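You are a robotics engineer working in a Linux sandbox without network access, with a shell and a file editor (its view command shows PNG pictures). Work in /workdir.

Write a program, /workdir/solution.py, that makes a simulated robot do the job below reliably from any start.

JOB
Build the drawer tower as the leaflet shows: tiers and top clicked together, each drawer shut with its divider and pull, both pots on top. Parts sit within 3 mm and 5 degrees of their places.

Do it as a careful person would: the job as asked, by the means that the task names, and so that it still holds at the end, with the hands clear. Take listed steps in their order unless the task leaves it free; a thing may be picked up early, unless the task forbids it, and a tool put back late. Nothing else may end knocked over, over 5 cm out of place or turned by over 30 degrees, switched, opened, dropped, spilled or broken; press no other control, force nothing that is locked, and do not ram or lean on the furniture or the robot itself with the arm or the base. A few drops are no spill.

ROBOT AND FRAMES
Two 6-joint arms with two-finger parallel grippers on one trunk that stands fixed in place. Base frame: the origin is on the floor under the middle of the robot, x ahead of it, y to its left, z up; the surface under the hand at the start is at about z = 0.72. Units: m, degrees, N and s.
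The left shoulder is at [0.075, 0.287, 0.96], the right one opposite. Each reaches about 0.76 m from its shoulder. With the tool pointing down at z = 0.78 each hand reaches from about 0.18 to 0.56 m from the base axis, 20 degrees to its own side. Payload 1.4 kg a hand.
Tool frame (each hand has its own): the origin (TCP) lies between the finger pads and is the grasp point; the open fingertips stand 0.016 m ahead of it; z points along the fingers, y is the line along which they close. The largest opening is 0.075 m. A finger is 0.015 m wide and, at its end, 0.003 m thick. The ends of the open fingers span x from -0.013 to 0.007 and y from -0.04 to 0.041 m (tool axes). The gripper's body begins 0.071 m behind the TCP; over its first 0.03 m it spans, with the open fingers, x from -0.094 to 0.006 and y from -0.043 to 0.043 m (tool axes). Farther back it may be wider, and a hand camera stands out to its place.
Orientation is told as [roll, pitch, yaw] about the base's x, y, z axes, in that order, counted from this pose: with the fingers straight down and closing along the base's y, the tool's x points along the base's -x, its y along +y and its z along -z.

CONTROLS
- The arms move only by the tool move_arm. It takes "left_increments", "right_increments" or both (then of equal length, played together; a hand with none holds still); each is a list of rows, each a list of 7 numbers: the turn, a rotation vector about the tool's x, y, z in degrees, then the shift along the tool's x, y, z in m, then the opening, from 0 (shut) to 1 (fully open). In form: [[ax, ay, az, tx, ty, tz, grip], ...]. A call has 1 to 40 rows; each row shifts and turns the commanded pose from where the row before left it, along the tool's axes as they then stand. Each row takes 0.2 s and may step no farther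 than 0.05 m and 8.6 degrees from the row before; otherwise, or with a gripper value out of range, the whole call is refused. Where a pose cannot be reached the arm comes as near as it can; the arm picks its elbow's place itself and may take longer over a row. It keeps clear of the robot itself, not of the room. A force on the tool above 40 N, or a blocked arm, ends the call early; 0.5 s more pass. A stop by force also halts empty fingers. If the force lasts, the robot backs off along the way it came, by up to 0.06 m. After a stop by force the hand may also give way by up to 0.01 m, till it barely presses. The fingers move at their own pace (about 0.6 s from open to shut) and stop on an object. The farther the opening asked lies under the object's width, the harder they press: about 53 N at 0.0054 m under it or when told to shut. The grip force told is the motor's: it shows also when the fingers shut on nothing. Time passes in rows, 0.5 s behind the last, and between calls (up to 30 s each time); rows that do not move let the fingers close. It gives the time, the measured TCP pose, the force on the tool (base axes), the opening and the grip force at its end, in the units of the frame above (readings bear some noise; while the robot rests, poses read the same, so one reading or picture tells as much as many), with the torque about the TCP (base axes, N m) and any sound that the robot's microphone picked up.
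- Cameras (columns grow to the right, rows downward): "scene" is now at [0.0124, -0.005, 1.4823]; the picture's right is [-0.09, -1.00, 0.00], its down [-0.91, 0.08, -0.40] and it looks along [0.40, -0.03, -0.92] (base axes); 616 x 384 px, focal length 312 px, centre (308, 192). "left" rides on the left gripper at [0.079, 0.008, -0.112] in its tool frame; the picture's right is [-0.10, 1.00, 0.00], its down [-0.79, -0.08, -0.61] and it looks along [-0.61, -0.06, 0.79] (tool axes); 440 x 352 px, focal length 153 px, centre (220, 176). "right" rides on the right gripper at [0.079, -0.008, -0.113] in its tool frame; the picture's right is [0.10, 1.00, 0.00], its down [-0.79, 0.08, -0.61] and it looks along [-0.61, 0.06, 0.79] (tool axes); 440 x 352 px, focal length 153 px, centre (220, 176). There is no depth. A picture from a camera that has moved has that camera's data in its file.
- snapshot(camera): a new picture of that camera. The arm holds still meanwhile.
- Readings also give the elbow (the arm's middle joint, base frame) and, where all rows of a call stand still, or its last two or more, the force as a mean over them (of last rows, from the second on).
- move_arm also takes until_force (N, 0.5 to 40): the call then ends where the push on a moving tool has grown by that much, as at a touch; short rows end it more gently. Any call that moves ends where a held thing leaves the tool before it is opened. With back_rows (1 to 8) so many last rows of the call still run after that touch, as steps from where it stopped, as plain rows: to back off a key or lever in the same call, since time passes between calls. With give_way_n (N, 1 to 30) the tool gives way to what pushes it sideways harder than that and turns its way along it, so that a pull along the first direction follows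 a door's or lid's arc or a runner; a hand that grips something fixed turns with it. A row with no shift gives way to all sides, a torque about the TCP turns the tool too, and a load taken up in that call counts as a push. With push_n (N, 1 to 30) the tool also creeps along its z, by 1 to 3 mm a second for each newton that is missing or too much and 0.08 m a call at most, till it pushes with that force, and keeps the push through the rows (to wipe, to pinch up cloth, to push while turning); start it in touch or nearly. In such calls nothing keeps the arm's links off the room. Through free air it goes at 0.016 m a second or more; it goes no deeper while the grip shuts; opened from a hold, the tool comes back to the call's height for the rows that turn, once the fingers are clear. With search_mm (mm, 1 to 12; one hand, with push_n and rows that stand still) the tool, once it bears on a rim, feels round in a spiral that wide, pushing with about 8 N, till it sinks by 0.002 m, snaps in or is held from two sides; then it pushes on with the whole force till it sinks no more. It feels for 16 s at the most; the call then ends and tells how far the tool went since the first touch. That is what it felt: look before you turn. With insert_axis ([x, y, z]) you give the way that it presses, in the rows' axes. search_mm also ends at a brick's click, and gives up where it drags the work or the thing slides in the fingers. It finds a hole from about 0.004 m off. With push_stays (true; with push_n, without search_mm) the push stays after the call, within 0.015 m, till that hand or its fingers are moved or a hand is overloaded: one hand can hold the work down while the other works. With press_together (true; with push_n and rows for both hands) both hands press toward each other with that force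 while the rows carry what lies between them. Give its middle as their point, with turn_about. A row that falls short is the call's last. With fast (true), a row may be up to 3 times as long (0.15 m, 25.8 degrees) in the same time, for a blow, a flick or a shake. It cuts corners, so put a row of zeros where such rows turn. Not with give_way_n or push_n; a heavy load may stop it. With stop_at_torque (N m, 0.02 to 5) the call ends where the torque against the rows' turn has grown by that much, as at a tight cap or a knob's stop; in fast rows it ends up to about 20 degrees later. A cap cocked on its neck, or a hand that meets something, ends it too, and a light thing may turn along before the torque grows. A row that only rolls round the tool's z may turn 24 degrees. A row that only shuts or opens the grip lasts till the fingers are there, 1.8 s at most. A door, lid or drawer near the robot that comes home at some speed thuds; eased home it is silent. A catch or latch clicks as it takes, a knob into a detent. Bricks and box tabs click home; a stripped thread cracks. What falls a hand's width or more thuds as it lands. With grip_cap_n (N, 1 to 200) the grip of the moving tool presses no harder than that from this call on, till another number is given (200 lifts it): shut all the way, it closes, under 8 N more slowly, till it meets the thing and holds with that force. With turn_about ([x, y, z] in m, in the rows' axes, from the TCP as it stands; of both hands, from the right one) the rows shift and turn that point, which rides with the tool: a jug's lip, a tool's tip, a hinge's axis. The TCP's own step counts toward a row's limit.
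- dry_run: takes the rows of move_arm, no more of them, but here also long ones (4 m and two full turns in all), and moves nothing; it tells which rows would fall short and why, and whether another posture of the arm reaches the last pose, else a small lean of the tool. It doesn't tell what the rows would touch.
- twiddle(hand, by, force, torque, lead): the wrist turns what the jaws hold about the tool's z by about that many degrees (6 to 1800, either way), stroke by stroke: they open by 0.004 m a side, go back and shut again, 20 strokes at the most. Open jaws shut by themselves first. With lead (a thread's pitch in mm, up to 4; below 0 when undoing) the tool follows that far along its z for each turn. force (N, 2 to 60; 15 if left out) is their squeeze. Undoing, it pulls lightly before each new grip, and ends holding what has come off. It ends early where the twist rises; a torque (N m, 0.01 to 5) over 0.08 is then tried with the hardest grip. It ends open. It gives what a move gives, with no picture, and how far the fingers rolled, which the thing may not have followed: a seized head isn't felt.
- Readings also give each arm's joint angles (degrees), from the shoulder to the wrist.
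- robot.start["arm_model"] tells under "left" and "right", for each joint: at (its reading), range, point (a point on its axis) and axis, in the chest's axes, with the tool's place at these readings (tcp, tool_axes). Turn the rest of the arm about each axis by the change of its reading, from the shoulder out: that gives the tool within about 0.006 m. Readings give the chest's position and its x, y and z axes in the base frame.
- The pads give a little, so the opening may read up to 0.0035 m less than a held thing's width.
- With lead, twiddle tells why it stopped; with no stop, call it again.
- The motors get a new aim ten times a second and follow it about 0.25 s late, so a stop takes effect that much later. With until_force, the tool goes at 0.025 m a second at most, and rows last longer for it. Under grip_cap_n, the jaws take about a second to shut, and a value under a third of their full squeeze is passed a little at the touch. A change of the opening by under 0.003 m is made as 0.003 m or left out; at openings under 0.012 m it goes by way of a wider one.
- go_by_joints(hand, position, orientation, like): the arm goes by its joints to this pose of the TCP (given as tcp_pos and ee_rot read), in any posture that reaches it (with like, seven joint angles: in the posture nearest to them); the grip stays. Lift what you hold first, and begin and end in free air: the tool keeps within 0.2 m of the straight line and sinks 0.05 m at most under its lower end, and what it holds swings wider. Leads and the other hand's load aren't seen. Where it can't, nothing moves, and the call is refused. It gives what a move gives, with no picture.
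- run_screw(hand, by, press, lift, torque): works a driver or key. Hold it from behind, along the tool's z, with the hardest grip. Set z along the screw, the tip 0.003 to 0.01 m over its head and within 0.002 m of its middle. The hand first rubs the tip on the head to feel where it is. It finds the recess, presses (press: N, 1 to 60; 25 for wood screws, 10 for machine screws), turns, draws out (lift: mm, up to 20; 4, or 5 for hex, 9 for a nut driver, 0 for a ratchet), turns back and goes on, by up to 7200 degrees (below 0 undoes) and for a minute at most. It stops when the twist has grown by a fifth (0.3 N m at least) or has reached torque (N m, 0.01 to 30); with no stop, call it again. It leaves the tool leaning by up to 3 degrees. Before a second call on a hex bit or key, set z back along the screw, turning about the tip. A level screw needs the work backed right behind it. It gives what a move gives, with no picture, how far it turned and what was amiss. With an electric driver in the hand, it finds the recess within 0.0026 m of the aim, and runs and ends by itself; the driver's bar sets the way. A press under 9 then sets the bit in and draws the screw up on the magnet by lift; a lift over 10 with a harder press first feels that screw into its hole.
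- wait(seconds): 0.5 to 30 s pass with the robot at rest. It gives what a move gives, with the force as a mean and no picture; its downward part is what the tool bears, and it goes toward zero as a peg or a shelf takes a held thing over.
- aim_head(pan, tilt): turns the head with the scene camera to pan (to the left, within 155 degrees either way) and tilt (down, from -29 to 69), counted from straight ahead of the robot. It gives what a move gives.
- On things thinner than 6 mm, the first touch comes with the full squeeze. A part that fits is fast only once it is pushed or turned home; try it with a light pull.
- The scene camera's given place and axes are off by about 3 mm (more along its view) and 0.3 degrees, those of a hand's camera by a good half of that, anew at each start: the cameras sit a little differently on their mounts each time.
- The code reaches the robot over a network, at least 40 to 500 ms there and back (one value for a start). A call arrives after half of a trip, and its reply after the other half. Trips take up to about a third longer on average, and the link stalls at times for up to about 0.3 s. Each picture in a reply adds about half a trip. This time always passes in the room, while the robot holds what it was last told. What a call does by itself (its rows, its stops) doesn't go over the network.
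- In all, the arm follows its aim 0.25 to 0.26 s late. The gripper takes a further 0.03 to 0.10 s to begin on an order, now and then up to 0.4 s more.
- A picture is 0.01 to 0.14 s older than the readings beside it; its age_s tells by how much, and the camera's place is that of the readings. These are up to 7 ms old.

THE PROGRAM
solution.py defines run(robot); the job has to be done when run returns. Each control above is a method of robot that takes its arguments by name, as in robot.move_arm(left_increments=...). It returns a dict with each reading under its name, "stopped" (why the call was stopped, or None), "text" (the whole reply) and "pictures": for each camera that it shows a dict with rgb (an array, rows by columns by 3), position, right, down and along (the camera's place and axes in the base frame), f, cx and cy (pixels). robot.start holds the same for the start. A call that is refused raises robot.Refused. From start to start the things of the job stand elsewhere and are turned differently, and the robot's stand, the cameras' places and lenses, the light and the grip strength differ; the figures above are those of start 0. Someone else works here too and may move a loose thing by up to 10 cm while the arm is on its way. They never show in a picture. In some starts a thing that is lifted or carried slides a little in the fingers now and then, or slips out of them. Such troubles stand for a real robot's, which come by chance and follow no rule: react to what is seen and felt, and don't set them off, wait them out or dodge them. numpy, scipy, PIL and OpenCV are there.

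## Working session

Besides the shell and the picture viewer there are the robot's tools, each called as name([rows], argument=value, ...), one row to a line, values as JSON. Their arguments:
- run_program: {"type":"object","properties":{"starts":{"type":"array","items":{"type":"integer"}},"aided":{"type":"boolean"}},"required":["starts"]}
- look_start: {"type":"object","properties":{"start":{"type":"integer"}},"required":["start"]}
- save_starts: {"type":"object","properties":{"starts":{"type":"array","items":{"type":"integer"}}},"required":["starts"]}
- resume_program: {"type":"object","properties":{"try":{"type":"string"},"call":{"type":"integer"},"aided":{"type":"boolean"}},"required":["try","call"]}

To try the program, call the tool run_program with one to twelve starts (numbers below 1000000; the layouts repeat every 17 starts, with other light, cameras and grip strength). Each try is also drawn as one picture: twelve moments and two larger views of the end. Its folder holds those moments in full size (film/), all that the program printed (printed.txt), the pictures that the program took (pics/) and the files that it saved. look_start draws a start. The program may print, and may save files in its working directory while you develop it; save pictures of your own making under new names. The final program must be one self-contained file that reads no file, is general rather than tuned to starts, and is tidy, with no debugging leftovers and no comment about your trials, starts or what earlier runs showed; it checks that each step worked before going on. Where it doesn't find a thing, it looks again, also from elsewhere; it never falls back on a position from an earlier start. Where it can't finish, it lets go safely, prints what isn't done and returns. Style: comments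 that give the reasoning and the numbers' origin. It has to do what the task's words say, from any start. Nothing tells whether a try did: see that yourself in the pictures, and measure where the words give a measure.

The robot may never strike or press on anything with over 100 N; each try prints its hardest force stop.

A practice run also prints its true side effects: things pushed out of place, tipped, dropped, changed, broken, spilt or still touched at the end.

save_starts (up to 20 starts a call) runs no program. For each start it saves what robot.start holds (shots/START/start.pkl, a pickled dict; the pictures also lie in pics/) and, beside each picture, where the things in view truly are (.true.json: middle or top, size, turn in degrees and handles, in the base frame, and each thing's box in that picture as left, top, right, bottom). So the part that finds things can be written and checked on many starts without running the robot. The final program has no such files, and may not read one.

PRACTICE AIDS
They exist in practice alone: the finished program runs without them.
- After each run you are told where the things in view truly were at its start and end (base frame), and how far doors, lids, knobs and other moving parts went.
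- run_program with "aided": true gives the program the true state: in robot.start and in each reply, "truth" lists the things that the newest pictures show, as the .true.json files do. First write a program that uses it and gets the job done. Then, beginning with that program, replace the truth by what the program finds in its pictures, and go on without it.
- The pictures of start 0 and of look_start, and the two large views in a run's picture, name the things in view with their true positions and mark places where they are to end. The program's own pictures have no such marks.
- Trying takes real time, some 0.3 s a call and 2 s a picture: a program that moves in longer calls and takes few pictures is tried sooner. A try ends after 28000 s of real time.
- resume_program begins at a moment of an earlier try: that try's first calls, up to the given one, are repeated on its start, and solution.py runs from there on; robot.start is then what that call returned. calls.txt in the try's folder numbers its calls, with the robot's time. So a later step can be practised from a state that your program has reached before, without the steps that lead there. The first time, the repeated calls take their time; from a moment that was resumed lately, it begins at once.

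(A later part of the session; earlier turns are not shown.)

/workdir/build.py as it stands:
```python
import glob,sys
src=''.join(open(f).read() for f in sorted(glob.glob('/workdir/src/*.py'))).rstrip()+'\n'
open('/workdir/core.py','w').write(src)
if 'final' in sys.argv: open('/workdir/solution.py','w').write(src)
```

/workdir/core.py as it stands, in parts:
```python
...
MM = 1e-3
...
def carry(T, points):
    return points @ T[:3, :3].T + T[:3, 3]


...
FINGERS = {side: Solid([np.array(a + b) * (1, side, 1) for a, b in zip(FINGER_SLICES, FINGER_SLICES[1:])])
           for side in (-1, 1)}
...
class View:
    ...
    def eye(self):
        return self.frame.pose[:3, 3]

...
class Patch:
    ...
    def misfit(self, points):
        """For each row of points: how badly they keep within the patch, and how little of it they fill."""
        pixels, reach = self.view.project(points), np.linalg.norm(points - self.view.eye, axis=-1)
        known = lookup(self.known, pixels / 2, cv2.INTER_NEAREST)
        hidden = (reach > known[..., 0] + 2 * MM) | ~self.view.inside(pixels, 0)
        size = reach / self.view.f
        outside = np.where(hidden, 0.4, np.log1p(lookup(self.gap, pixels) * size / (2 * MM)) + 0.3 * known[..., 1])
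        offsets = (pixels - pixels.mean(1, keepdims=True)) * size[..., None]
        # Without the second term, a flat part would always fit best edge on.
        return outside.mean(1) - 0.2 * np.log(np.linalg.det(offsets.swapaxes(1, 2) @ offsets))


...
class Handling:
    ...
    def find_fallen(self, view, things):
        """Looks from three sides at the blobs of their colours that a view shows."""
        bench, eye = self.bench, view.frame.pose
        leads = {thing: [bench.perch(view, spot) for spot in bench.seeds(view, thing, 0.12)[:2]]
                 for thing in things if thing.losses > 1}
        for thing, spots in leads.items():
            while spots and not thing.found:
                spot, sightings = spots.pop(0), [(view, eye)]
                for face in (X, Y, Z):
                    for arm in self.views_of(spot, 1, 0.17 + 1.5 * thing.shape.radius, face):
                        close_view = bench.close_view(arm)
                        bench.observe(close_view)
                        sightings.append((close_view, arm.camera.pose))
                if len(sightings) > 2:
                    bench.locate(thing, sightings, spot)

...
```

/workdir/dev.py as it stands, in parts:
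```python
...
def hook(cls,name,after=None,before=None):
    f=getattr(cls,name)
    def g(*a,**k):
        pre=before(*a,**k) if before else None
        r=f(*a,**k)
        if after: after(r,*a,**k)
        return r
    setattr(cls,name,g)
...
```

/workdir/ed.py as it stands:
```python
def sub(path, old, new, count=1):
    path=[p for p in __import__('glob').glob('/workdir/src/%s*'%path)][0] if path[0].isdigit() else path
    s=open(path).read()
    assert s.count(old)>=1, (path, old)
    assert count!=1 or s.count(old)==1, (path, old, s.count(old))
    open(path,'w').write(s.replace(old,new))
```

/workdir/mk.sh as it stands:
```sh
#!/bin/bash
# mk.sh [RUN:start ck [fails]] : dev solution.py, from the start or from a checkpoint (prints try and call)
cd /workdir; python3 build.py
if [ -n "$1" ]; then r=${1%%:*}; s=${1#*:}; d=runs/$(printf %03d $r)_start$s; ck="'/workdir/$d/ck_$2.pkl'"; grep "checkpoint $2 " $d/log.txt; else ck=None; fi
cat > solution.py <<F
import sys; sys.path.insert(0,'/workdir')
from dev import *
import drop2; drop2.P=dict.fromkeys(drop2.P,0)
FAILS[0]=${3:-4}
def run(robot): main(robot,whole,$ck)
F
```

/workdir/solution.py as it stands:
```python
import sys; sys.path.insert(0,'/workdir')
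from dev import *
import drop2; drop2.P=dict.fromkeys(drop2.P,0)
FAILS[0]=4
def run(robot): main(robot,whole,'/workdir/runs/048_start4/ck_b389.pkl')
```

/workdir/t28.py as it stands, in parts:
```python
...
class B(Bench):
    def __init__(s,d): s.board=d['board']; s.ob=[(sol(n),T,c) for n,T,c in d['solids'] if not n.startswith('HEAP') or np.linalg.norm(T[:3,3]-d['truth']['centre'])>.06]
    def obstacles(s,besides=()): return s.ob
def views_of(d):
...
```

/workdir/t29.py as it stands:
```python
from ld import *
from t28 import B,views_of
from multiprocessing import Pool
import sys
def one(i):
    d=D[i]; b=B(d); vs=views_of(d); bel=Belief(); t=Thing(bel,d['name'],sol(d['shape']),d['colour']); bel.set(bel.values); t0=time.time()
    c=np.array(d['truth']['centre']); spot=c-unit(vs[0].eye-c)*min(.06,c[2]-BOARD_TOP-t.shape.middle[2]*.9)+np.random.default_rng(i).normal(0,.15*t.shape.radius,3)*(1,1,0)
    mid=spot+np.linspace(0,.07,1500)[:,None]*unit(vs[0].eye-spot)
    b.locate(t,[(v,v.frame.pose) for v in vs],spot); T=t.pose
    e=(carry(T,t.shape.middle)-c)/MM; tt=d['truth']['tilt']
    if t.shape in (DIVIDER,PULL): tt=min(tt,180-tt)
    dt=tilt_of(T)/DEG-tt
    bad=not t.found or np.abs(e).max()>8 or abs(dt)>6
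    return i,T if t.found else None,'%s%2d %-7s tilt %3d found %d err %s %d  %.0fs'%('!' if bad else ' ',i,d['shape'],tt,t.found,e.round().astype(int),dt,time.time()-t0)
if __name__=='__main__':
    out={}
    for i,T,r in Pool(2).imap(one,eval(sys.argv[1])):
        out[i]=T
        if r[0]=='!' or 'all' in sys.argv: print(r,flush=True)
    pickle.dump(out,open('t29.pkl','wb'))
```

View /workdir/v/a.png

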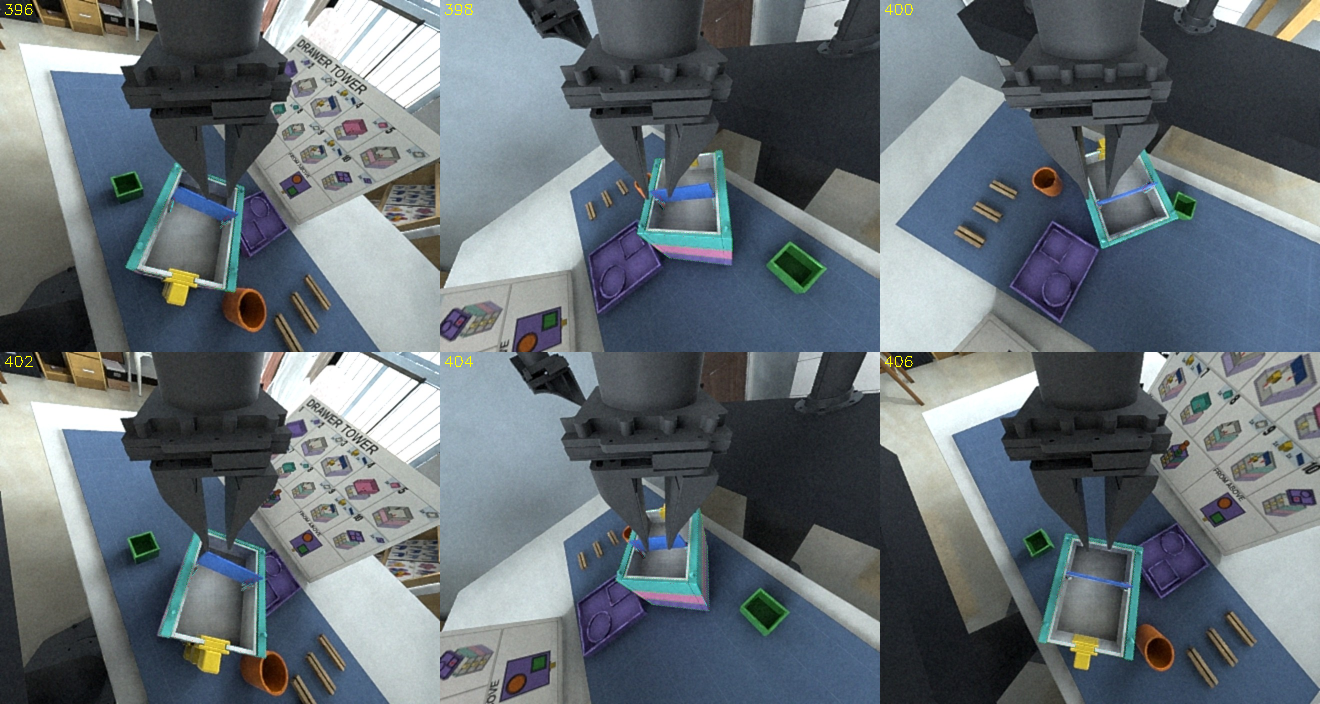

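```bash
cd /workdir && python3 - <<'EOF'
from ed import sub
sub('30','''        offsets = (pixels - pixels.mean(1, keepdims=True)) * size[..., None]
        # Without the second term, a flat part would always fit best edge on.
        return outside.mean(1) - 0.2 * np.log(np.linalg.det(offsets.swapaxes(1, 2) @ offsets))''',
'''        shown = ~hidden[..., None]
        offsets = (pixels - (pixels * shown).sum(1, keepdims=True) / (shown.sum(1, keepdims=True) + 1e-6)) * size[..., None] * shown
        extent = offsets.swapaxes(1, 2) @ offsets / points.shape[1] + (2 * MM) ** 2 * np.eye(2)
        return outside.mean(1) - 0.2 * np.log(np.linalg.det(extent))''')
sub('70','0.17 + 1.5 * thing.shape.radius','0.19 + 1.5 * thing.shape.radius')
sub('t28.py',"def obstacles(s","things=[]\n    def obstacles(s")
EOF
cat >> drop2.py <<'EOF'
OUT=[]
def _dump(b,t,sightings,spot):
    nmz={id(v):k for k,v in vars(core).items() if isinstance(v,Solid)}
    tr=[x for x in b.robot.truth or [] if KIND.get(x['name']) is t.shape and all(np.linalg.norm(carry(o.pose,o.shape.middle)-x['centre'])>.012 for o in b.things if o.found and o.shape is t.shape)]
    if not tr: return
    OUT.append(dict(name=t.name,shape=nmz[id(t.shape)],colour=t.colour,truth=tr[0],spot=spot,n=b.robot.n,board=b.board,solids=[(nmz[id(s)],T,c) for s,T,c in b.obstacles([t])],
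      views=[dict(rgb=v.rgb.astype(np.uint8),f=v.f,centre=v.centre,pose=P,light=v.light,hands=[(('F',1 if s is FINGERS[1] else -1) if s in FINGERS.values() else nmz[id(s)],T) for s,T in v.hands]) for v,P in sightings]))
    pickle.dump(OUT,open('drops.pkl','wb'))
hook(Bench,'locate',None,_dump)
EOF
python3 build.py; time python3 t29.py '[i for i in range(50) if i not in (41,49)]'; ./mk.sh 48:4 b389 2
```

```text
! 3 DIVIDER tilt  90 found 1 err [ 3  1 -2] -7  5s
!17 DIVIDER tilt  90 found 1 err [-4 -1 -1] -9  5s
!34 DIVIDER tilt  36 found 1 err [ 4 15 -3] -10  5s
== checkpoint b389 call 389 t=773 real 1053
real	3m18.245s
user	6m7.621s
sys	0m14.540s
```

resume_program(try="048_start4", call=389, aided=true)

```text
start 4: the program ran to its end; ended at 976 s after 108 calls; force stops 0; side effects: none; picture: runs/050_start4/film.png
truly, at the start (base frame, m): drawer tier middle [0.514, 0.084, 0.751], turned 82.0 degrees; drawer pull middle [0.333, -0.235, 0.736], turned -79.0 degrees; small drawer middle [0.304, 0.229, 0.743], turned -102.0 degrees; drawer divider middle [0.527, -0.222, 0.741], turned -91.0 degrees; drawer pull middle [0.256, -0.254, 0.736], turned -51.0 degrees; small drawer middle [0.303, 0.029, 0.743], turned -87.0 degrees; drawer divider middle [0.475, -0.221, 0.741], turned -91.0 degrees; drawer divider middle [0.423, -0.219, 0.741], turned -91.0 degrees; drawer pull middle [0.239, -0.055, 0.736], turned -156.0 degrees; small drawer middle [0.346, 0.452, 0.743], turned -41.0 degrees; pen cup middle [0.372, -0.131, 0.756], turned -66.0 degrees; clip pot middle [0.299, 0.131, 0.743], turned 88.0 degrees; drawer tier middle [0.542, 0.411, 0.751], turned -177.0 degrees; drawer tier middle [0.498, 0.234, 0.751], turned -87.0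 degrees; top tray middle [0.5, -0.044, 0.736], turned -95.0 degrees; work board middle [0.409, 0.081, 0.727], turned -91.0 degrees
truly, at the end (base frame, m): drawer tier middle [0.347, 0.0, 0.751], turned -44.0 degrees; drawer pull middle [0.299, -0.047, 0.802], turned -44.0 degrees; small drawer middle [0.345, -0.001, 0.75], turned -45.0 degrees; drawer pull middle [0.301, -0.048, 0.846], turned -44.0 degrees; small drawer middle [0.345, 0.0, 0.795], turned -44.0 degrees; drawer pull middle [0.299, -0.047, 0.757], turned -45.0 degrees; small drawer middle [0.346, -0.001, 0.839], turned -44.0 degrees; pen cup middle [0.352, 0.035, 0.898], turned -21.0 degrees; clip pot middle [0.342, -0.033, 0.885], turned 46.0 degrees; drawer tier middle [0.347, 0.0, 0.795], turned -44.0 degrees; drawer tier middle [0.347, 0.0, 0.839], turned -44.0 degrees; top tray middle [0.347, 0.0, 0.869], turned -44.0 degrees
```

```bash
cd /workdir && wc -l src/*.py && cat mk.sh md.sh sm.sh && cat build.py && ls runs 2>/dev/null | tail -5; ls
```

```text
   113 src/10_geometry.py
   141 src/20_shapes.py
   121 src/25_belief.py
   332 src/30_vision.py
   274 src/40_arm.py
   271 src/50_bench.py
   386 src/60_planner.py
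   313 src/70_handling.py
   424 src/80_job.py
  2375 total
#!/bin/bash
# mk.sh [RUN:start ck [fails]] : dev solution.py, from the start or from a checkpoint (prints try and call)
cd /workdir; python3 build.py
if [ -n "$1" ]; then r=${1%%:*}; s=${1#*:}; d=runs/$(printf %03d $r)_start$s; ck="'/workdir/$d/ck_$2.pkl'"; grep "checkpoint $2 " $d/log.txt; else ck=None; fi
cat > solution.py <<F
import sys; sys.path.insert(0,'/workdir')
from dev import *
import drop2; drop2.P=dict.fromkeys(drop2.P,0)
FAILS[0]=${3:-4}
def run(robot): main(robot,whole,$ck)
F
#!/bin/bash
# md.sh seed : dev solution.py that drops things
cd /workdir; python3 build.py
cat > solution.py <<F
import sys; sys.path.insert(0,'/workdir')
from drop2 import *
FAILS[0]=${2:-5}; SEED[0]=$1; $3
def run(robot): main(robot,dropping)
F
#!/bin/bash
# sm.sh RUN[:start] : the unusual lines of each log
r=${1%%:*}; s=${1#*:}; [ "$s" = "$1" ] && s='*'
for d in runs/$(printf %03d $r)_start$s; do echo "## $d $(grep -c ^DONE $d/log.txt)"; grep -E 'DROP|LOCATE|HANDED|RESCUED|SETBACK|UNDONE|FAILED|MOVED|!!|Error|skew|Refused' $d/log.txt | grep -Ev 'None heard: (snap|thud)|has slipped' | sed -E "s/_tier//g; s/  */ /g; s/'//g; s/\[advance, /[/; s/^UNDONE.*/UNDONE/" | awk '{k=$1 $2 $3; if ($1=="SETBACK") k=$3 $4 $5 $6 $7; if (k==p) n++; else n=0; p=k; if (n<'${3:-2}') print; else if (n=='${3:-2}') print " ..."}' | cut -c1-${2:-130} | head -${4:-16}; done
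import glob,sys
src=''.join(open(f).read() for f in sorted(glob.glob('/workdir/src/*.py'))).rstrip()+'\n'
open('/workdir/core.py','w').write(src)
if 'final' in sys.argv: open('/workdir/solution.py','w').write(src)
048_start6
048_start7
048_start8
049_start4
050_start4
__pycache__
a1.py
a2.py
bel.py
build.py
c1.pkl
c1.py
c2.py
cl.py
core.py
core_old.py
dev.py
drop.py
drop2.py
dv.py
dv_old.py
e1.py
ed.py
fp.py
full.py
g1.pkl
g1.py
g2.py
g3.py
geo.py
kin.py
lay.py
ld.py
lg.sh
lk.py
ls.sh
md.sh
mk.sh
mt.py
pics
r1.py
r1_38_226.pkl
r1_38_228.pkl
r1_38_229.pkl
r1_38_230.pkl
r1_38_232.pkl
r1_38_233.pkl
r2.py
r3.py
r4.py
r5.py
r6.py
r7.py
r8.py
raw.py
rp.py
rt.py
runs
sc.py
sd.py
shots
sm.sh
so.py
sol_042.py
solution.py
src
src_040
src_041
src_046
start0
t1.py
t10.py
t11.py
t12.py
t13.py
t14.py
t15.py
t16.py
t17.py
t18.py
t19.py
t2.py
t20.py
t21.py
t22.py
t23.py
t24.out
t24.py
t25.py
t26.py
t27.py
t28.py
t29.pkl
t29.py
t3.py
t30.py
t31.py
t32.py
t4.py
t5.py
t6.py
t7.py
t8.py
t8_0.pkl
t8_1.pkl
t9.py
v
vw.py
x1.py
x2.py
xl.py
```

```bash
cd /workdir && ./mk.sh 48:5 b457 3 && cat solution.py && cat dev.py | head -150
```

```text
== checkpoint b457 call 457 t=989 real 1402
import sys; sys.path.insert(0,'/workdir')
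from dev import *
import drop2; drop2.P=dict.fromkeys(drop2.P,0)
FAILS[0]=3
def run(robot): main(robot,whole,'/workdir/runs/048_start5/ck_b457.pkl')
"""dev harness: logging robot, checkpoints, overlays"""
import os,sys,glob,traceback
from dv import *
import core
class Log:
    def __init__(s,robot,n=0): s.r=robot; s.n=n; s.start=robot.start; s.Refused=robot.Refused; s.truth=robot.start.get('truth'); s.calls=[]; s.clock=0; s.loud=False; s.npic=0; s.meta=[]
    def __getattr__(s,name):
        def call(**kw):
            r=getattr(s.r,name)(**kw); s.n+=1
            if name=='snapshot': s.truth=r.get('truth'); s.npic+=1
            if 'clock' in r: s.clock=r['clock']
            s.last=r; s.calls.append((s.n,name,kw,{k:v for k,v in r.items() if k!='pictures'}))
            extra=[l for l in r.get('text','').split('\n') if l and not l.startswith(('left_','right_','clock','chest','head','left joints','right joints'))] if name not in('snapshot','dry_run') else []
            if extra or r.get('stopped'): print('!! [%d t=%.0f %s]'%(s.n,s.clock,name),r.get('stopped'),'|'.join(extra)[:400])
            return r
        return call
NAMES={id(v):k for k,v in vars(core).items() if isinstance(v,(Solid,Joint))}
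def save(job,name):
    class P(pickle.Pickler):
        def persistent_id(s,o): return 'robot' if isinstance(o,Log) else 'Setback' if o is job.mishaps else NAMES.get(id(o))
    n=job.bench.robot.n; P(open('ck_%s.pkl'%name,'wb')).dump((n,job)); print('== checkpoint',name,'call',n,'t=%.0f'%job.bench.robot.clock,'real %.0f'%(time.time()-T0))
def load(path,robot=None):
    log=Log(robot) if robot else None
    class U(pickle.Unpickler):
        def persistent_load(s,k): return log if k=='robot' else getattr(core,k)
    n,job=U(open(path,'rb')).load()
    if log: log.n=n
    job.planner=Planner(job.bench); job.bench.fixed=[(PLATE,np.eye(4),None)]+job.bench.fixed[1:]
    for a in job.bench.arms: a.hand.__dict__.setdefault('barred',[]); a.__dict__.setdefault('snaps',0); a.__dict__.setdefault('shunned',[]); a.__dict__.setdefault('bound_for',a.hand.angles)
    for t in job.bench.things: t.__dict__.setdefault('tries',0); t.__dict__.setdefault('lead',0); t.__dict__.setdefault('losses',0)
    job.mishaps=(Setback,robot.Refused) if robot else (Setback,)
    return job
VERB=[True]; FAILS=[4]; T0=time.time()
def nm(x): return x.name.replace(' ','_')
_observe=Bench.observe
def observe(s,view,wanted=(),besides=()):
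    t=time.time(); loc={w:w.local for w in wanted}; sets=_observe(s,view,wanted,besides); r=s.robot
    jump=[(nm(w),(motion_to(w.local,loc[w])/SC).round(1)) for w in wanted if np.abs(motion_to(w.local,loc[w])/SC).max()>2.5]
    if VERB[0]:
        print('  look %d %.1fs'%(r.n,time.time()-t),' '.join('%s:%d/%.2f/%.2f'%(nm(x),e.border.sum(),e.support(),e.hits().mean()) for x,e in sets.items()),*['LOST:'+nm(w) for w in wanted if w not in sets],*['JUMP %s %s'%j for j in jump])
    os.makedirs('ov',exist_ok=True); cv2.imwrite('ov/%04d.jpg'%r.n,overlay(view,list(sets.values())+edges_of(s,view,[w for w in wanted if w not in sets]),2,crop=False,flip=view.frame is not s.head),[1,90])
    os.makedirs('raw',exist_ok=True); cv2.imwrite('raw/%04d.png'%r.n,view.rgb[:,:,::-1].astype(np.uint8))
    r.meta.append(dict(n=r.n,f=view.f,centre=view.centre,cam=view.frame.pose,light=s.light[view.frame],truth=r.truth,seen=[s.things.index(t) for t in sets],
        things=[(t.pose,t.found,isinstance(t.carrier,Hand)) for t in s.things],hands=[(a.hand.pose,a.reading('gripper_width')) for a in s.arms]))
    return sets
Bench.observe=observe
def rep(arm,tool,tag=''):
    print('  ',tag,'n=%d'%arm.robot.n,'off',(motion_to(arm.hand.pose,tool)/SC).round(1),'F',arm.reading('wrist_force'),'w',arm.reading('gripper_width'))
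def truerel(j,thing,carrier,seat):
    tr=j.bench.robot.truth
    if not tr: return ''
    def T(th):
        m=carry(th.pose,th.shape.middle); c=[t for t in tr if KIND.get(t['name']) is th.shape and np.linalg.norm(m-t['centre'])<.025]
        if not c: return None,0
        t=min(c,key=lambda t:np.linalg.norm(m-t['centre'])); return upright(*(np.array(t['centre'])-Z*th.shape.middle[2]),t['yaw']*DEG),t['tilt']
    (A,ta),(B,tb)=T(carrier),T(thing)
    if A is None or B is None: return 'true ?'
    m=motion_to(inverse(A@seat)@B,np.eye(4))/SC; p=thing.shape.period/DEG
    return 'true %s tilt %d'%(np.r_[m[:3],(m[5]+p/2)%p-p/2].round(1),tb)
def hook(cls,name,after=None,before=None):
    f=getattr(cls,name)
    def g(*a,**k):
        pre=before(*a,**k) if before else None
        r=f(*a,**k)
        if after: after(r,*a,**k)
        return r
    setattr(cls,name,g)
hook(Job,'insert',lambda r,j,arm,c,joint,side,sweep:print(' insert',nm(arm.held),side*sweep,'OK' if r else 'FAILED',(j.offset(arm.held,c,joint.seat)/SC).round(1),truerel(j,arm.held,c,joint.seat)))
hook(Job,'build_in',lambda r,j,t,c,joint:print(' built',nm(t),(j.offset(t,c,joint.seat)/SC).round(1),truerel(j,t,c,joint.seat)),lambda j,t,c,joint:print('STEP',nm(t),t.pose[:2,3],'n=%d'%j.bench.robot.n))
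hook(Job,'grasp',lambda r,j,arm,t,g,skew:print(' grasp',nm(t),arm.side,'skew %s'%(skew/DEG)*bool(skew.any()),(g.pose[:3,3]/MM).round(),'x',g.pose[:3,0].round(1),'w %.1f'%(arm.reading('gripper_width')/MM),'n=%d'%j.bench.robot.n))
hook(Job,'put_down',None,lambda j,arm,goal:print(' put_down',nm(arm.held),goal[:2,3]))
hook(Bench,'survey',lambda r,b,v,things,*a:print(' survey n=%d'%b.robot.n,len(things),'wanted; not met:',[nm(t) for t in things if t not in r]))
hook(Bench,'moved_things',lambda r,b,v:r and print(' MOVED',[nm(t) for t in r]))
def main(robot,f,ck=None):
    job=load(ck,robot) if ck else None
    log=job.bench.robot if ck else Log(robot)
    pickle.dump(robot.start,open('start.pkl','wb')); out=sys.stdout; sys.stdout=open('log.txt','w',buffering=1)
    try: f(job or Job(log))
    except Exception: traceback.print_exc(file=sys.stdout); traceback.print_exc(file=out,limit=-1)
    sys.stdout=out
    pickle.dump(log.calls,open('calls.pkl','wb')); pickle.dump(log.meta,open('meta.pkl','wb'))
hook(Job,'shut',lambda r,j,p:print(' shut ok',drawers(j)),lambda j,p:print(' shut',p.pose[2,3].round(3)))
hook(Job,'click',lambda r,j,t:print(' clicked',nm(t)))
def drawers(j): return [('%.1f'%(j.offset(d,d.carrier,DRAWER_JOINT.seat)[1]/MM),truerel(j,d,d.carrier,DRAWER_JOINT.seat)) for d in sorted(j.bench.drawers,key=lambda d:d.pose[2,3]) if d.built]
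def _route(r,p,arm,goal):
    if r is None: p.bench.last_goal=(arm.side,goal)
hook(Planner,'route',_route)
def guarded(name):
    f=getattr(Job,name)
    def g(j):
        n=sum(t.built for t in j.bench.things); fresh=j.site is None
        try: r=f(j)
        except j.mishaps as e:
            print('SETBACK n=%d'%j.bench.robot.n,e,[f.name for f in traceback.extract_tb(e.__traceback__) if f.name!='g']); j.bad=True; save(j,'b%d'%j.bench.robot.n); raise
        j.bad=False
        if fresh and name=='advance': save(j,'stock')
        if sum(t.built for t in j.bench.things)>n: save(j,'s%d'%n)
        return r
    setattr(Job,name,g)
guarded('advance'); guarded('recover')
def whole(j):
    core.PATIENCE=FAILS[0]
    if getattr(j,'bad',False):
        try: j.recover()
        except j.mishaps: pass
    j.work(); j.leave(); print('UNDONE %s'%j.left_undone() if j.left_undone() else 'DONE')
```

```bash
cd /workdir && cat src/10_geometry.py src/20_shapes.py src/25_belief.py
```

```text
import contextlib
import functools
import itertools
import operator
from collections import namedtuple
from types import SimpleNamespace

import cv2
import numpy as np
from scipy.linalg import block_diag
from scipy.spatial import ConvexHull
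from scipy.spatial.transform import Rotation

MM = 1e-3
DEG = np.pi / 180
first_of = operator.itemgetter(0)  # options are tuples with their cost or score first


# ---------------------------------------------------------------------------------------------
# Poses are 4 x 4 matrices. A small motion is (shift, turn) in base axes, about the pose's origin.
# ---------------------------------------------------------------------------------------------

def turn(vector):
    return cv2.Rodrigues(np.asarray(vector, float))[0]


def turn_of(matrix):
    return Rotation.from_matrix(matrix).as_rotvec()


def pose(position=(0, 0, 0), axes=None):
    T = np.eye(4)
    T[:3, 3] = position
    if axes is not None:
        T[:3, :3] = axes
    return T


def upright(x, y, z, yaw=0.0):
    return pose((x, y, z), turn((0, 0, yaw)))


def inverse(T):
    return pose(-T[:3, :3].T @ T[:3, 3], T[:3, :3].T)


def moved(T, motion):
    return pose(T[:3, 3] + motion[:3], turn(motion[3:]) @ T[:3, :3])


def lifted(T, height):
    return pose(T[:3, 3] + (0, 0, height), T[:3, :3])


def motion_to(goal, T):
    return np.r_[goal[:3, 3] - T[:3, 3], turn_of(goal[:3, :3] @ T[:3, :3].T)]


def distances(poses, T):
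    return np.linalg.norm(poses[..., :3, 3] - T[:3, 3], axis=-1)


def carry(T, points):
    return points @ T[:3, :3].T + T[:3, 3]


def yaw_of(T):
    return np.arctan2(T[1, 0] - T[0, 1], T[0, 0] + T[1, 1])


def tilt_of(T):
    return np.arccos(np.clip(T[2, 2], -1, 1))


def wrapped(angle):
    return (angle + np.pi) % (2 * np.pi) - np.pi


def unit(v):
    return v / np.maximum(np.linalg.norm(v, axis=-1, keepdims=True), 1e-12)


def squared_up(matrix):
    """The rotation nearest to a matrix of rounded readings."""
    U, _, V = np.linalg.svd(matrix)
    return U @ V


def skew(v):
    return np.array([[0, -v[2], v[1]], [v[2], 0, -v[0]], [-v[1], v[0], 0]])


def lever(offset):
    """Turns a small motion about one origin into the same motion about an origin that far away."""
    matrix = np.eye(6)
    matrix[:3, 3:] = -skew(offset)
    return matrix


def spread(mm, degrees):
    """Standard deviations along and about three axes."""
    return np.r_[np.ones(3) * mm * MM, np.ones(3) * degrees * DEG]


def alongside(T, other, mm, degrees):
    return (np.abs(motion_to(T, other)) < spread(mm, degrees)).all()


def turned_about(point, vector):
    R = turn(vector)
    return pose(point - R @ point, R)


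# ---------------------------------------------------------------------------------------------
# Shapes, in mm. A part's origin is the middle of its underside, its front is -y. The sizes were
# measured on close-up pictures of the parts from several sides.
# ---------------------------------------------------------------------------------------------

def box(x0, x1, y0, y1, z0, z1):
    return np.array(list(itertools.product((x0, x1), (y0, y1), (z0, z1))), float)


def both_sides(*boxes):
    return list(boxes) + [(-b[1], -b[0]) + b[2:] for b in boxes]


def square_frame(x, y, inner, outer, z0, z1):
    return [(x - outer, x - inner, y - outer, y + outer, z0, z1), (x + inner, x + outer, y - outer, y + outer, z0, z1),
            (x - inner, x + inner, y - outer, y - inner, z0, z1), (x - inner, x + inner, y + inner, y + outer, z0, z1)]


def circle(radius, z, count, x=0.0, y=0.0):
    angles = np.arange(count) * 2 * np.pi / count
    return np.c_[x + radius * np.cos(angles), y + radius * np.sin(angles), np.full(count, z)]


class Solid:
    """A union of convex lumps, each given by its corners: hides what is behind it, and collides."""

    def __init__(self, lumps):
        self.lumps = [np.asarray(lump, float) * MM for lump in lumps]
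        faces = [np.unique(ConvexHull(lump).equations.round(7), axis=0) for lump in self.lumps]
        most = max(map(len, faces))
        self.planes = np.array([np.resize(f, (most, 4)) for f in faces])
        corners = np.vstack(self.lumps)
        self.low, self.high = corners.min(0), corners.max(0)
        self.middle = (self.low + self.high) / 2
        self.radius = np.linalg.norm(corners - self.middle, axis=1).max()

    def distance(self, points):
        """How far each point lies outside (never more than the true distance)."""
        return (self.planes[..., :3] @ points.T + self.planes[..., 3:]).max(1).min(0)

    def hit(self, origin, rays):
        """For unit rays: how far the first face is (inf for a miss), and its normal."""
        normals = self.planes[..., :3]
        height = normals @ origin + self.planes[..., 3]
        slope = normals @ rays.T
        with np.errstate(divide='ignore', invalid='ignore'):
            depth = -height[..., None] / slope
        entering = np.where(slope < 0, depth, -np.inf)
        near = entering.max(1)
        near[(near > np.where(slope >= 0, depth, np.inf).min(1)) | (near < 0)] = np.inf
        lump, index = near.argmin(0), np.arange(len(rays))
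        return near[lump, index], normals[lump, entering[lump, :, index].argmax(1)]

    def skin(self, spacing):
        """Points along the lumps' edges and across their faces."""
        points = []
        for lump in self.lumps:
            for face in ConvexHull(lump).simplices:
                for a, b in itertools.combinations(lump[face], 2):
                    points.append(np.linspace(a, b, int(np.linalg.norm(b - a) / spacing) + 2))
        points = np.vstack(points)
        return points[np.unique((points / spacing * 1.5).round(), axis=0, return_index=True)[1]]


class Shape(Solid):
    """A solid with points along its outer edges, each with the normals of the two faces that meet
    there and the radius to which the edge is rounded. Turned by its period, it is the same again."""

    def __init__(self, boxes, spacing, rounding=0.0, rims=(), lumps=(), posts=(), period=360):
        super().__init__([box(*b[:6]) for b in boxes] + list(lumps))
        edges = []
        limits = np.array([b[:6] for b in boxes], float).reshape(-1, 3, 2)
        for b, axis, i, j in itertools.product(range(len(boxes)), range(3), (0, 1), (0, 1)):
            u, v = [k for k in range(3) if k != axis]
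            first, second = np.eye(3)[u] * (2 * i - 1), np.eye(3)[v] * (2 * j - 1)
            low, high = limits[b, axis]
            count = max(1, int((high - low) / spacing))
            points = np.zeros((count, 3))
            points[:, axis] = low + (high - low) * (np.arange(count) + 0.5) / count
            points[:, u], points[:, v] = limits[b, u, i], limits[b, v, j]
            # An edge of one box is an edge of the whole only where no other box adjoins it.
            for offset in (first - second, second - first, first + second):
                probe = (points + 0.05 * offset)[:, None]
                points = points[~((probe > limits[..., 0]) & (probe < limits[..., 1])).all(2).any(1)]
            radius = boxes[b][6] if len(boxes[b]) > 6 else rounding
            edges += [np.r_[p, first, second, radius] for p in points]
        for x, y, z, radius, outward, up in rims:
            for d in circle(1, 0, int(2 * np.pi * radius / spacing)):
                edges.append(np.r_[d * radius + (x, y, z), d * outward, 0, 0, up, rounding])
        # A cylinder's outline is that of a square post with its four edges rounded all the way.
        for radius, height in posts:
            for a, b, z in itertools.product((-1, 1), (-1, 1), np.arange(spacing, height - 1, spacing)):
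                edges.append(np.r_[a * radius, b * radius, z, a, 0, 0, 0, b, 0, radius])
        edges = np.array(edges)
        self.points, self.rounding = edges[:, :3] * MM, edges[:, 9] * MM
        self.first, self.second = edges[:, 3:6], edges[:, 6:9]
        self.outline, self.period = self.skin(8 * MM), period * DEG


def nearest_alike(shape, T, other):
    """Of the poses that a shape's symmetry makes the same as T, the one nearest to the other."""
    return T @ upright(0, 0, 0, shape.period * np.round(yaw_of(inverse(T) @ other) / shape.period))


TABLE_TOP, BOARD_TOP = 0.72, 0.726  # the work board is 6 mm thick
TIER = Shape(both_sides((43, 52, -62, 62, 6.7, 44)) + [(-52, 52, -62, 62, 0, 6.7), (-43, 43, 57.5, 62, 6.7, 44)], 3, 0.3,
             lumps=[box(x - 2, x + 2, y - 2, y + 2, 44, 50) for x in (-47.5, 47.5) for y in (-45, 55)])
DRAWER = Shape(both_sides((39.4, 42.4, -59.4, 59.4, 4, 35), (11, 39.4, -59.4, -56.4, 4, 35),
                          (35.4, 39.4, 7, 10, 4, 32), (35.4, 39.4, 14, 17, 4, 32))
               + [(-42.4, 42.4, -59.4, 59.4, 0, 4), (-39.4, 39.4, 56.4, 59.4, 4, 35), (-11, 11, -59.4, -56.4, 4, 15.5)],
               3, 0.3)
TRAY = Shape(both_sides((49, 52, -62, 62, 9, 21)) + square_frame(20, -28, 20.6, 22.8, 9, 15)
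             + [(-52, 52, -62, 62, 0, 9), (-49, 49, -62, -59, 9, 21), (-49, 49, 59, 62, 9, 21)], 3, 0.3,
             rims=[(-20, 28, 15, 22.7, -1, 1), (-20, 28, 15, 24.9, 1, 1)])
PULL = Shape([(-8, 8, -12, 2, 0, 18.5, 1.5), (-15, 15, 2, 5, 0, 19.5), (-10.5, 10.5, 5, 9, 0, 19.5),
              (-15, 15, 9, 12, 0, 19.5)], 1.3, 0.7)
DIVIDER = Shape([(-39, 39, -1.5, 1.5, 0, 30)], 1.5, 0.3, period=180)
POT = Shape(square_frame(0, 0, 17, 20, 3, 34) + [(-20, 20, -20, 20, 0, 3)], 2, 0.3, period=90)
CUP = Shape([], 2, 0.3, rims=[(0, 0, 60, 22, 1, 1), (0, 0, 60, 19, -1, 1), (0, 0, 0, 22, 1, -1)], posts=[(22, 60)],
            lumps=[np.vstack([circle(22, 0, 16), circle(22, 60, 16)])], period=1)
HOLDER = Shape([(-30, 30, -7, -2, 0, 9), (-30, 30, 2, 7, 0, 9)], 3)


def finger_slice(z, back, thickness):
    return [(x, y, z) for x in (back, 7) for y in (0, thickness)]


# The gripper in its tool frame: a finger (its pad at y = 0) is a blade that widens and thickens
# toward its root. Behind the fingers come their slide, the motor, and the camera on its stalk.
FINGER_SLICES = [finger_slice(16, -8.5, 3), finger_slice(-12, -33, 8.5), finger_slice(-40, -60, 19),
                 finger_slice(-50, -94, 23), finger_slice(-71, -94, 23)]
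FINGERS = {side: Solid([np.array(a + b) * (1, side, 1) for a, b in zip(FINGER_SLICES, FINGER_SLICES[1:])])
           for side in (-1, 1)}
PALM = Solid([box(-94, 7, -43, 43, -101, -63), box(-80, -8, -36, 36, -215, -101)])
STALK = Solid([box(64, 100, -24, 24, -135, -98), box(-8, 70, -12, 12, -150, -115)])
# The plate that carries both arms, in the base frame.
PLATE = Solid([box(-70, 160, -415, 415, 782, 850)])
# Where the leaflet may be, counted from the middle of the board with x toward its far edge.
LEAFLET = Solid([[(x + lean, y, z) for x in (205, 400) for y in (-260, 260) for lean, z in ((0, 0), (70, 300))]])


# ---------------------------------------------------------------------------------------------
# The belief: a Kalman filter over the poses of all parts and the errors of arms and cameras.
# ---------------------------------------------------------------------------------------------

class Belief:
    """One vector with one covariance, so that a picture of one thing corrects all that is tied to it."""

    def __init__(self):
        self.values, self.covariance, self.frames = np.zeros(0), np.zeros((0, 0)), []

    def enrol(self, frame, deviations):
        slot = len(self.values) + np.arange(len(deviations))
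        self.values = np.r_[self.values, np.zeros(len(slot))]
        self.covariance = block_diag(self.covariance, np.diag(deviations ** 2))
        self.frames.append(frame)
        return slot

    def set(self, values):
        self.values = values
        for frame in sorted(self.frames, key=Frame.depth):
            frame.refresh()

    def snapshot(self):
        return self.values, self.covariance.copy(), [(frame.anchor, frame.carrier) for frame in self.frames]

    def restore(self, snapshot):
        values, covariance, anchors = snapshot
        self.covariance = covariance.copy()
        for frame, (anchor, carrier) in zip(self.frames, anchors):
            frame.anchor, frame.carrier = anchor, carrier
        self.set(values)

    def mix(self, slot, rows, noise):
        """The errors in a slot become these combinations of all errors, plus fresh noise."""
        self.covariance[slot] = rows @ self.covariance
        self.covariance[:, slot] = self.covariance @ rows.T
        self.covariance[slot, slot] += noise ** 2


class Frame:
    """An estimated pose that rides on a carrier (None for the base). Its errors are counted along
    and about its own axes; its jacobian tells how it moves with each value of the belief."""

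    def __init__(self, belief, anchor, deviations, carrier=None):
        self.belief, self.anchor, self.carrier = belief, anchor, carrier
        self.slot = belief.enrol(self, deviations)

    def depth(self):
        return self.carrier.depth() + 1 if self.carrier else 0

    def rides_on(self, other):
        return self.carrier is other or (self.carrier is not None and self.carrier.rides_on(other))

    def refresh(self):
        error = self.belief.values[self.slot]
        self.local = self.anchor @ pose(error[:3], turn(error[3:]))
        self.pose = self.carrier.pose @ self.local if self.carrier else self.local
        self.jacobian = self.share_of(self.carrier)
        self.jacobian[:3, self.slot[:3]] = self.jacobian[3:, self.slot[3:]] = self.pose[:3, :3]

    def share_of(self, other):
        if other is None:
            return np.zeros((6, len(self.belief.values)))
        return lever(self.pose[:3, 3] - other.pose[:3, 3]) @ other.jacobian

    def against(self, other):
        """The jacobian of this frame's motion as seen from the other."""
        return self.jacobian - self.share_of(other)

    def put(self, T, deviations, carrier=None, remembered=0.0):
        """Sets the frame at pose T on a carrier. Along the axes marked in remembered, T derives from
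        the estimate so far and inherits its errors."""
        rows = np.kron(np.eye(2), T[:3, :3].T) @ self.against(carrier)
        self.belief.mix(self.slot, rows * (np.ones(6) * remembered)[:, None], deviations)
        self.anchor, self.carrier = inverse(carrier.pose) @ T if carrier else T, carrier
        values = self.belief.values.copy()
        values[self.slot] = 0
        self.belief.set(values)

    def loosen(self, deviations):
        self.belief.covariance[self.slot, self.slot] += deviations ** 2

    def doubt(self, other):
        """The standard deviations of its motion as seen from the other frame, in base axes."""
        rows = self.against(other)
        return np.sqrt(np.einsum('ij,ij->i', rows @ self.belief.covariance, rows))


class Thing(Frame):
    """A part of the kit, or a fixed thing that is only in the way."""

    def __init__(self, belief, name, shape, colour):
        super().__init__(belief, np.eye(4), np.zeros(6))
        self.name, self.shape, self.colour = name, shape, colour
        self.found = self.examined = self.built = self.home = False
        self.lead = 0.0  # the evidence so far that it does not stand turned half round
        self.tries = 0  # at pushing it home
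        self.losses = 0  # how often its place was not known; from the second time on, it may have fallen

    @property
    def solid(self):
        return self.shape, self.pose, self.colour

    @property
    def fallen(self):
        """Whether it is loose and does not stand on the board."""
        return self.found and not self.carrier and (tilt_of(self.pose) > DEG or abs(self.pose[2, 3] - BOARD_TOP) > MM)

    def body(self):
        """The part on which it rests in the end, if it has been built in; else itself."""
        return self.carrier.body() if isinstance(self.carrier, Thing) else self

    def forget(self, upset=False):
        self.found = self.examined = False
        self.losses += 2 if upset else 1
        self.put(self.pose, np.zeros(6))

    def turn_nearest_to(self, T):
        self.put(nearest_alike(self.shape, self.pose, T), np.zeros(6), self.carrier, remembered=1)
```

resume_program(try="048_start5", call=457, aided=true)

```text
start 5: the program ran to its end; ended at 1152 s after 67 calls; force stops 0; side effects: none; picture: runs/051_start5/film.png
truly, at the start (base frame, m): drawer tier middle [0.431, 0.018, 0.751], turned 14.0 degrees; drawer pull middle [0.313, -0.175, 0.736], turned 175.0 degrees; small drawer middle [0.254, 0.242, 0.743], turned -9.0 degrees; drawer divider middle [0.484, -0.274, 0.741], turned -92.0 degrees; drawer pull middle [0.306, -0.29, 0.736], turned -107.0 degrees; small drawer middle [0.263, -0.021, 0.743], turned -88.0 degrees; drawer divider middle [0.432, -0.272, 0.741], turned -92.0 degrees; drawer divider middle [0.38, -0.27, 0.741], turned -92.0 degrees; drawer pull middle [0.264, -0.266, 0.736], turned -2.0 degrees; small drawer middle [0.287, 0.398, 0.743], turned 63.0 degrees; pen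 cup middle [0.218, -0.164, 0.756], turned -148.0 degrees; clip pot middle [0.291, 0.125, 0.743], turned 93.0 degrees; drawer tier middle [0.463, 0.406, 0.751], turned 16.0 degrees; drawer tier middle [0.46, 0.182, 0.751], turned -88.0 degrees; top tray middle [0.449, -0.132, 0.736], turned -96.0 degrees; work board middle [0.37, 0.031, 0.727], turned -92.0 degrees
truly, at the end (base frame, m): drawer tier middle [0.347, -0.016, 0.751], turned -46.0 degrees; drawer pull middle [0.299, -0.062, 0.757], turned -46.0 degrees; small drawer middle [0.346, -0.017, 0.75], turned -46.0 degrees; drawer pull middle [0.3, -0.063, 0.846], turned -45.0 degrees; small drawer middle [0.346, -0.017, 0.795], turned -45.0 degrees; drawer pull middle [0.299, -0.062, 0.802], turned -45.0 degrees; small drawer middle [0.346, -0.017, 0.839], turned -45.0 degrees; pen cup middle [0.354, 0.018, 0.898], turned 31.0 degrees; clip pot middle [0.341, -0.05, 0.885], turned -135.0 degrees; drawer tier middle [0.347, -0.016, 0.795], turned -45.0 degrees; drawer tier middle [0.347, -0.016, 0.839], turned -45.0 degrees; top tray middle [0.347, -0.016, 0.869], turned -45.0 degrees
```

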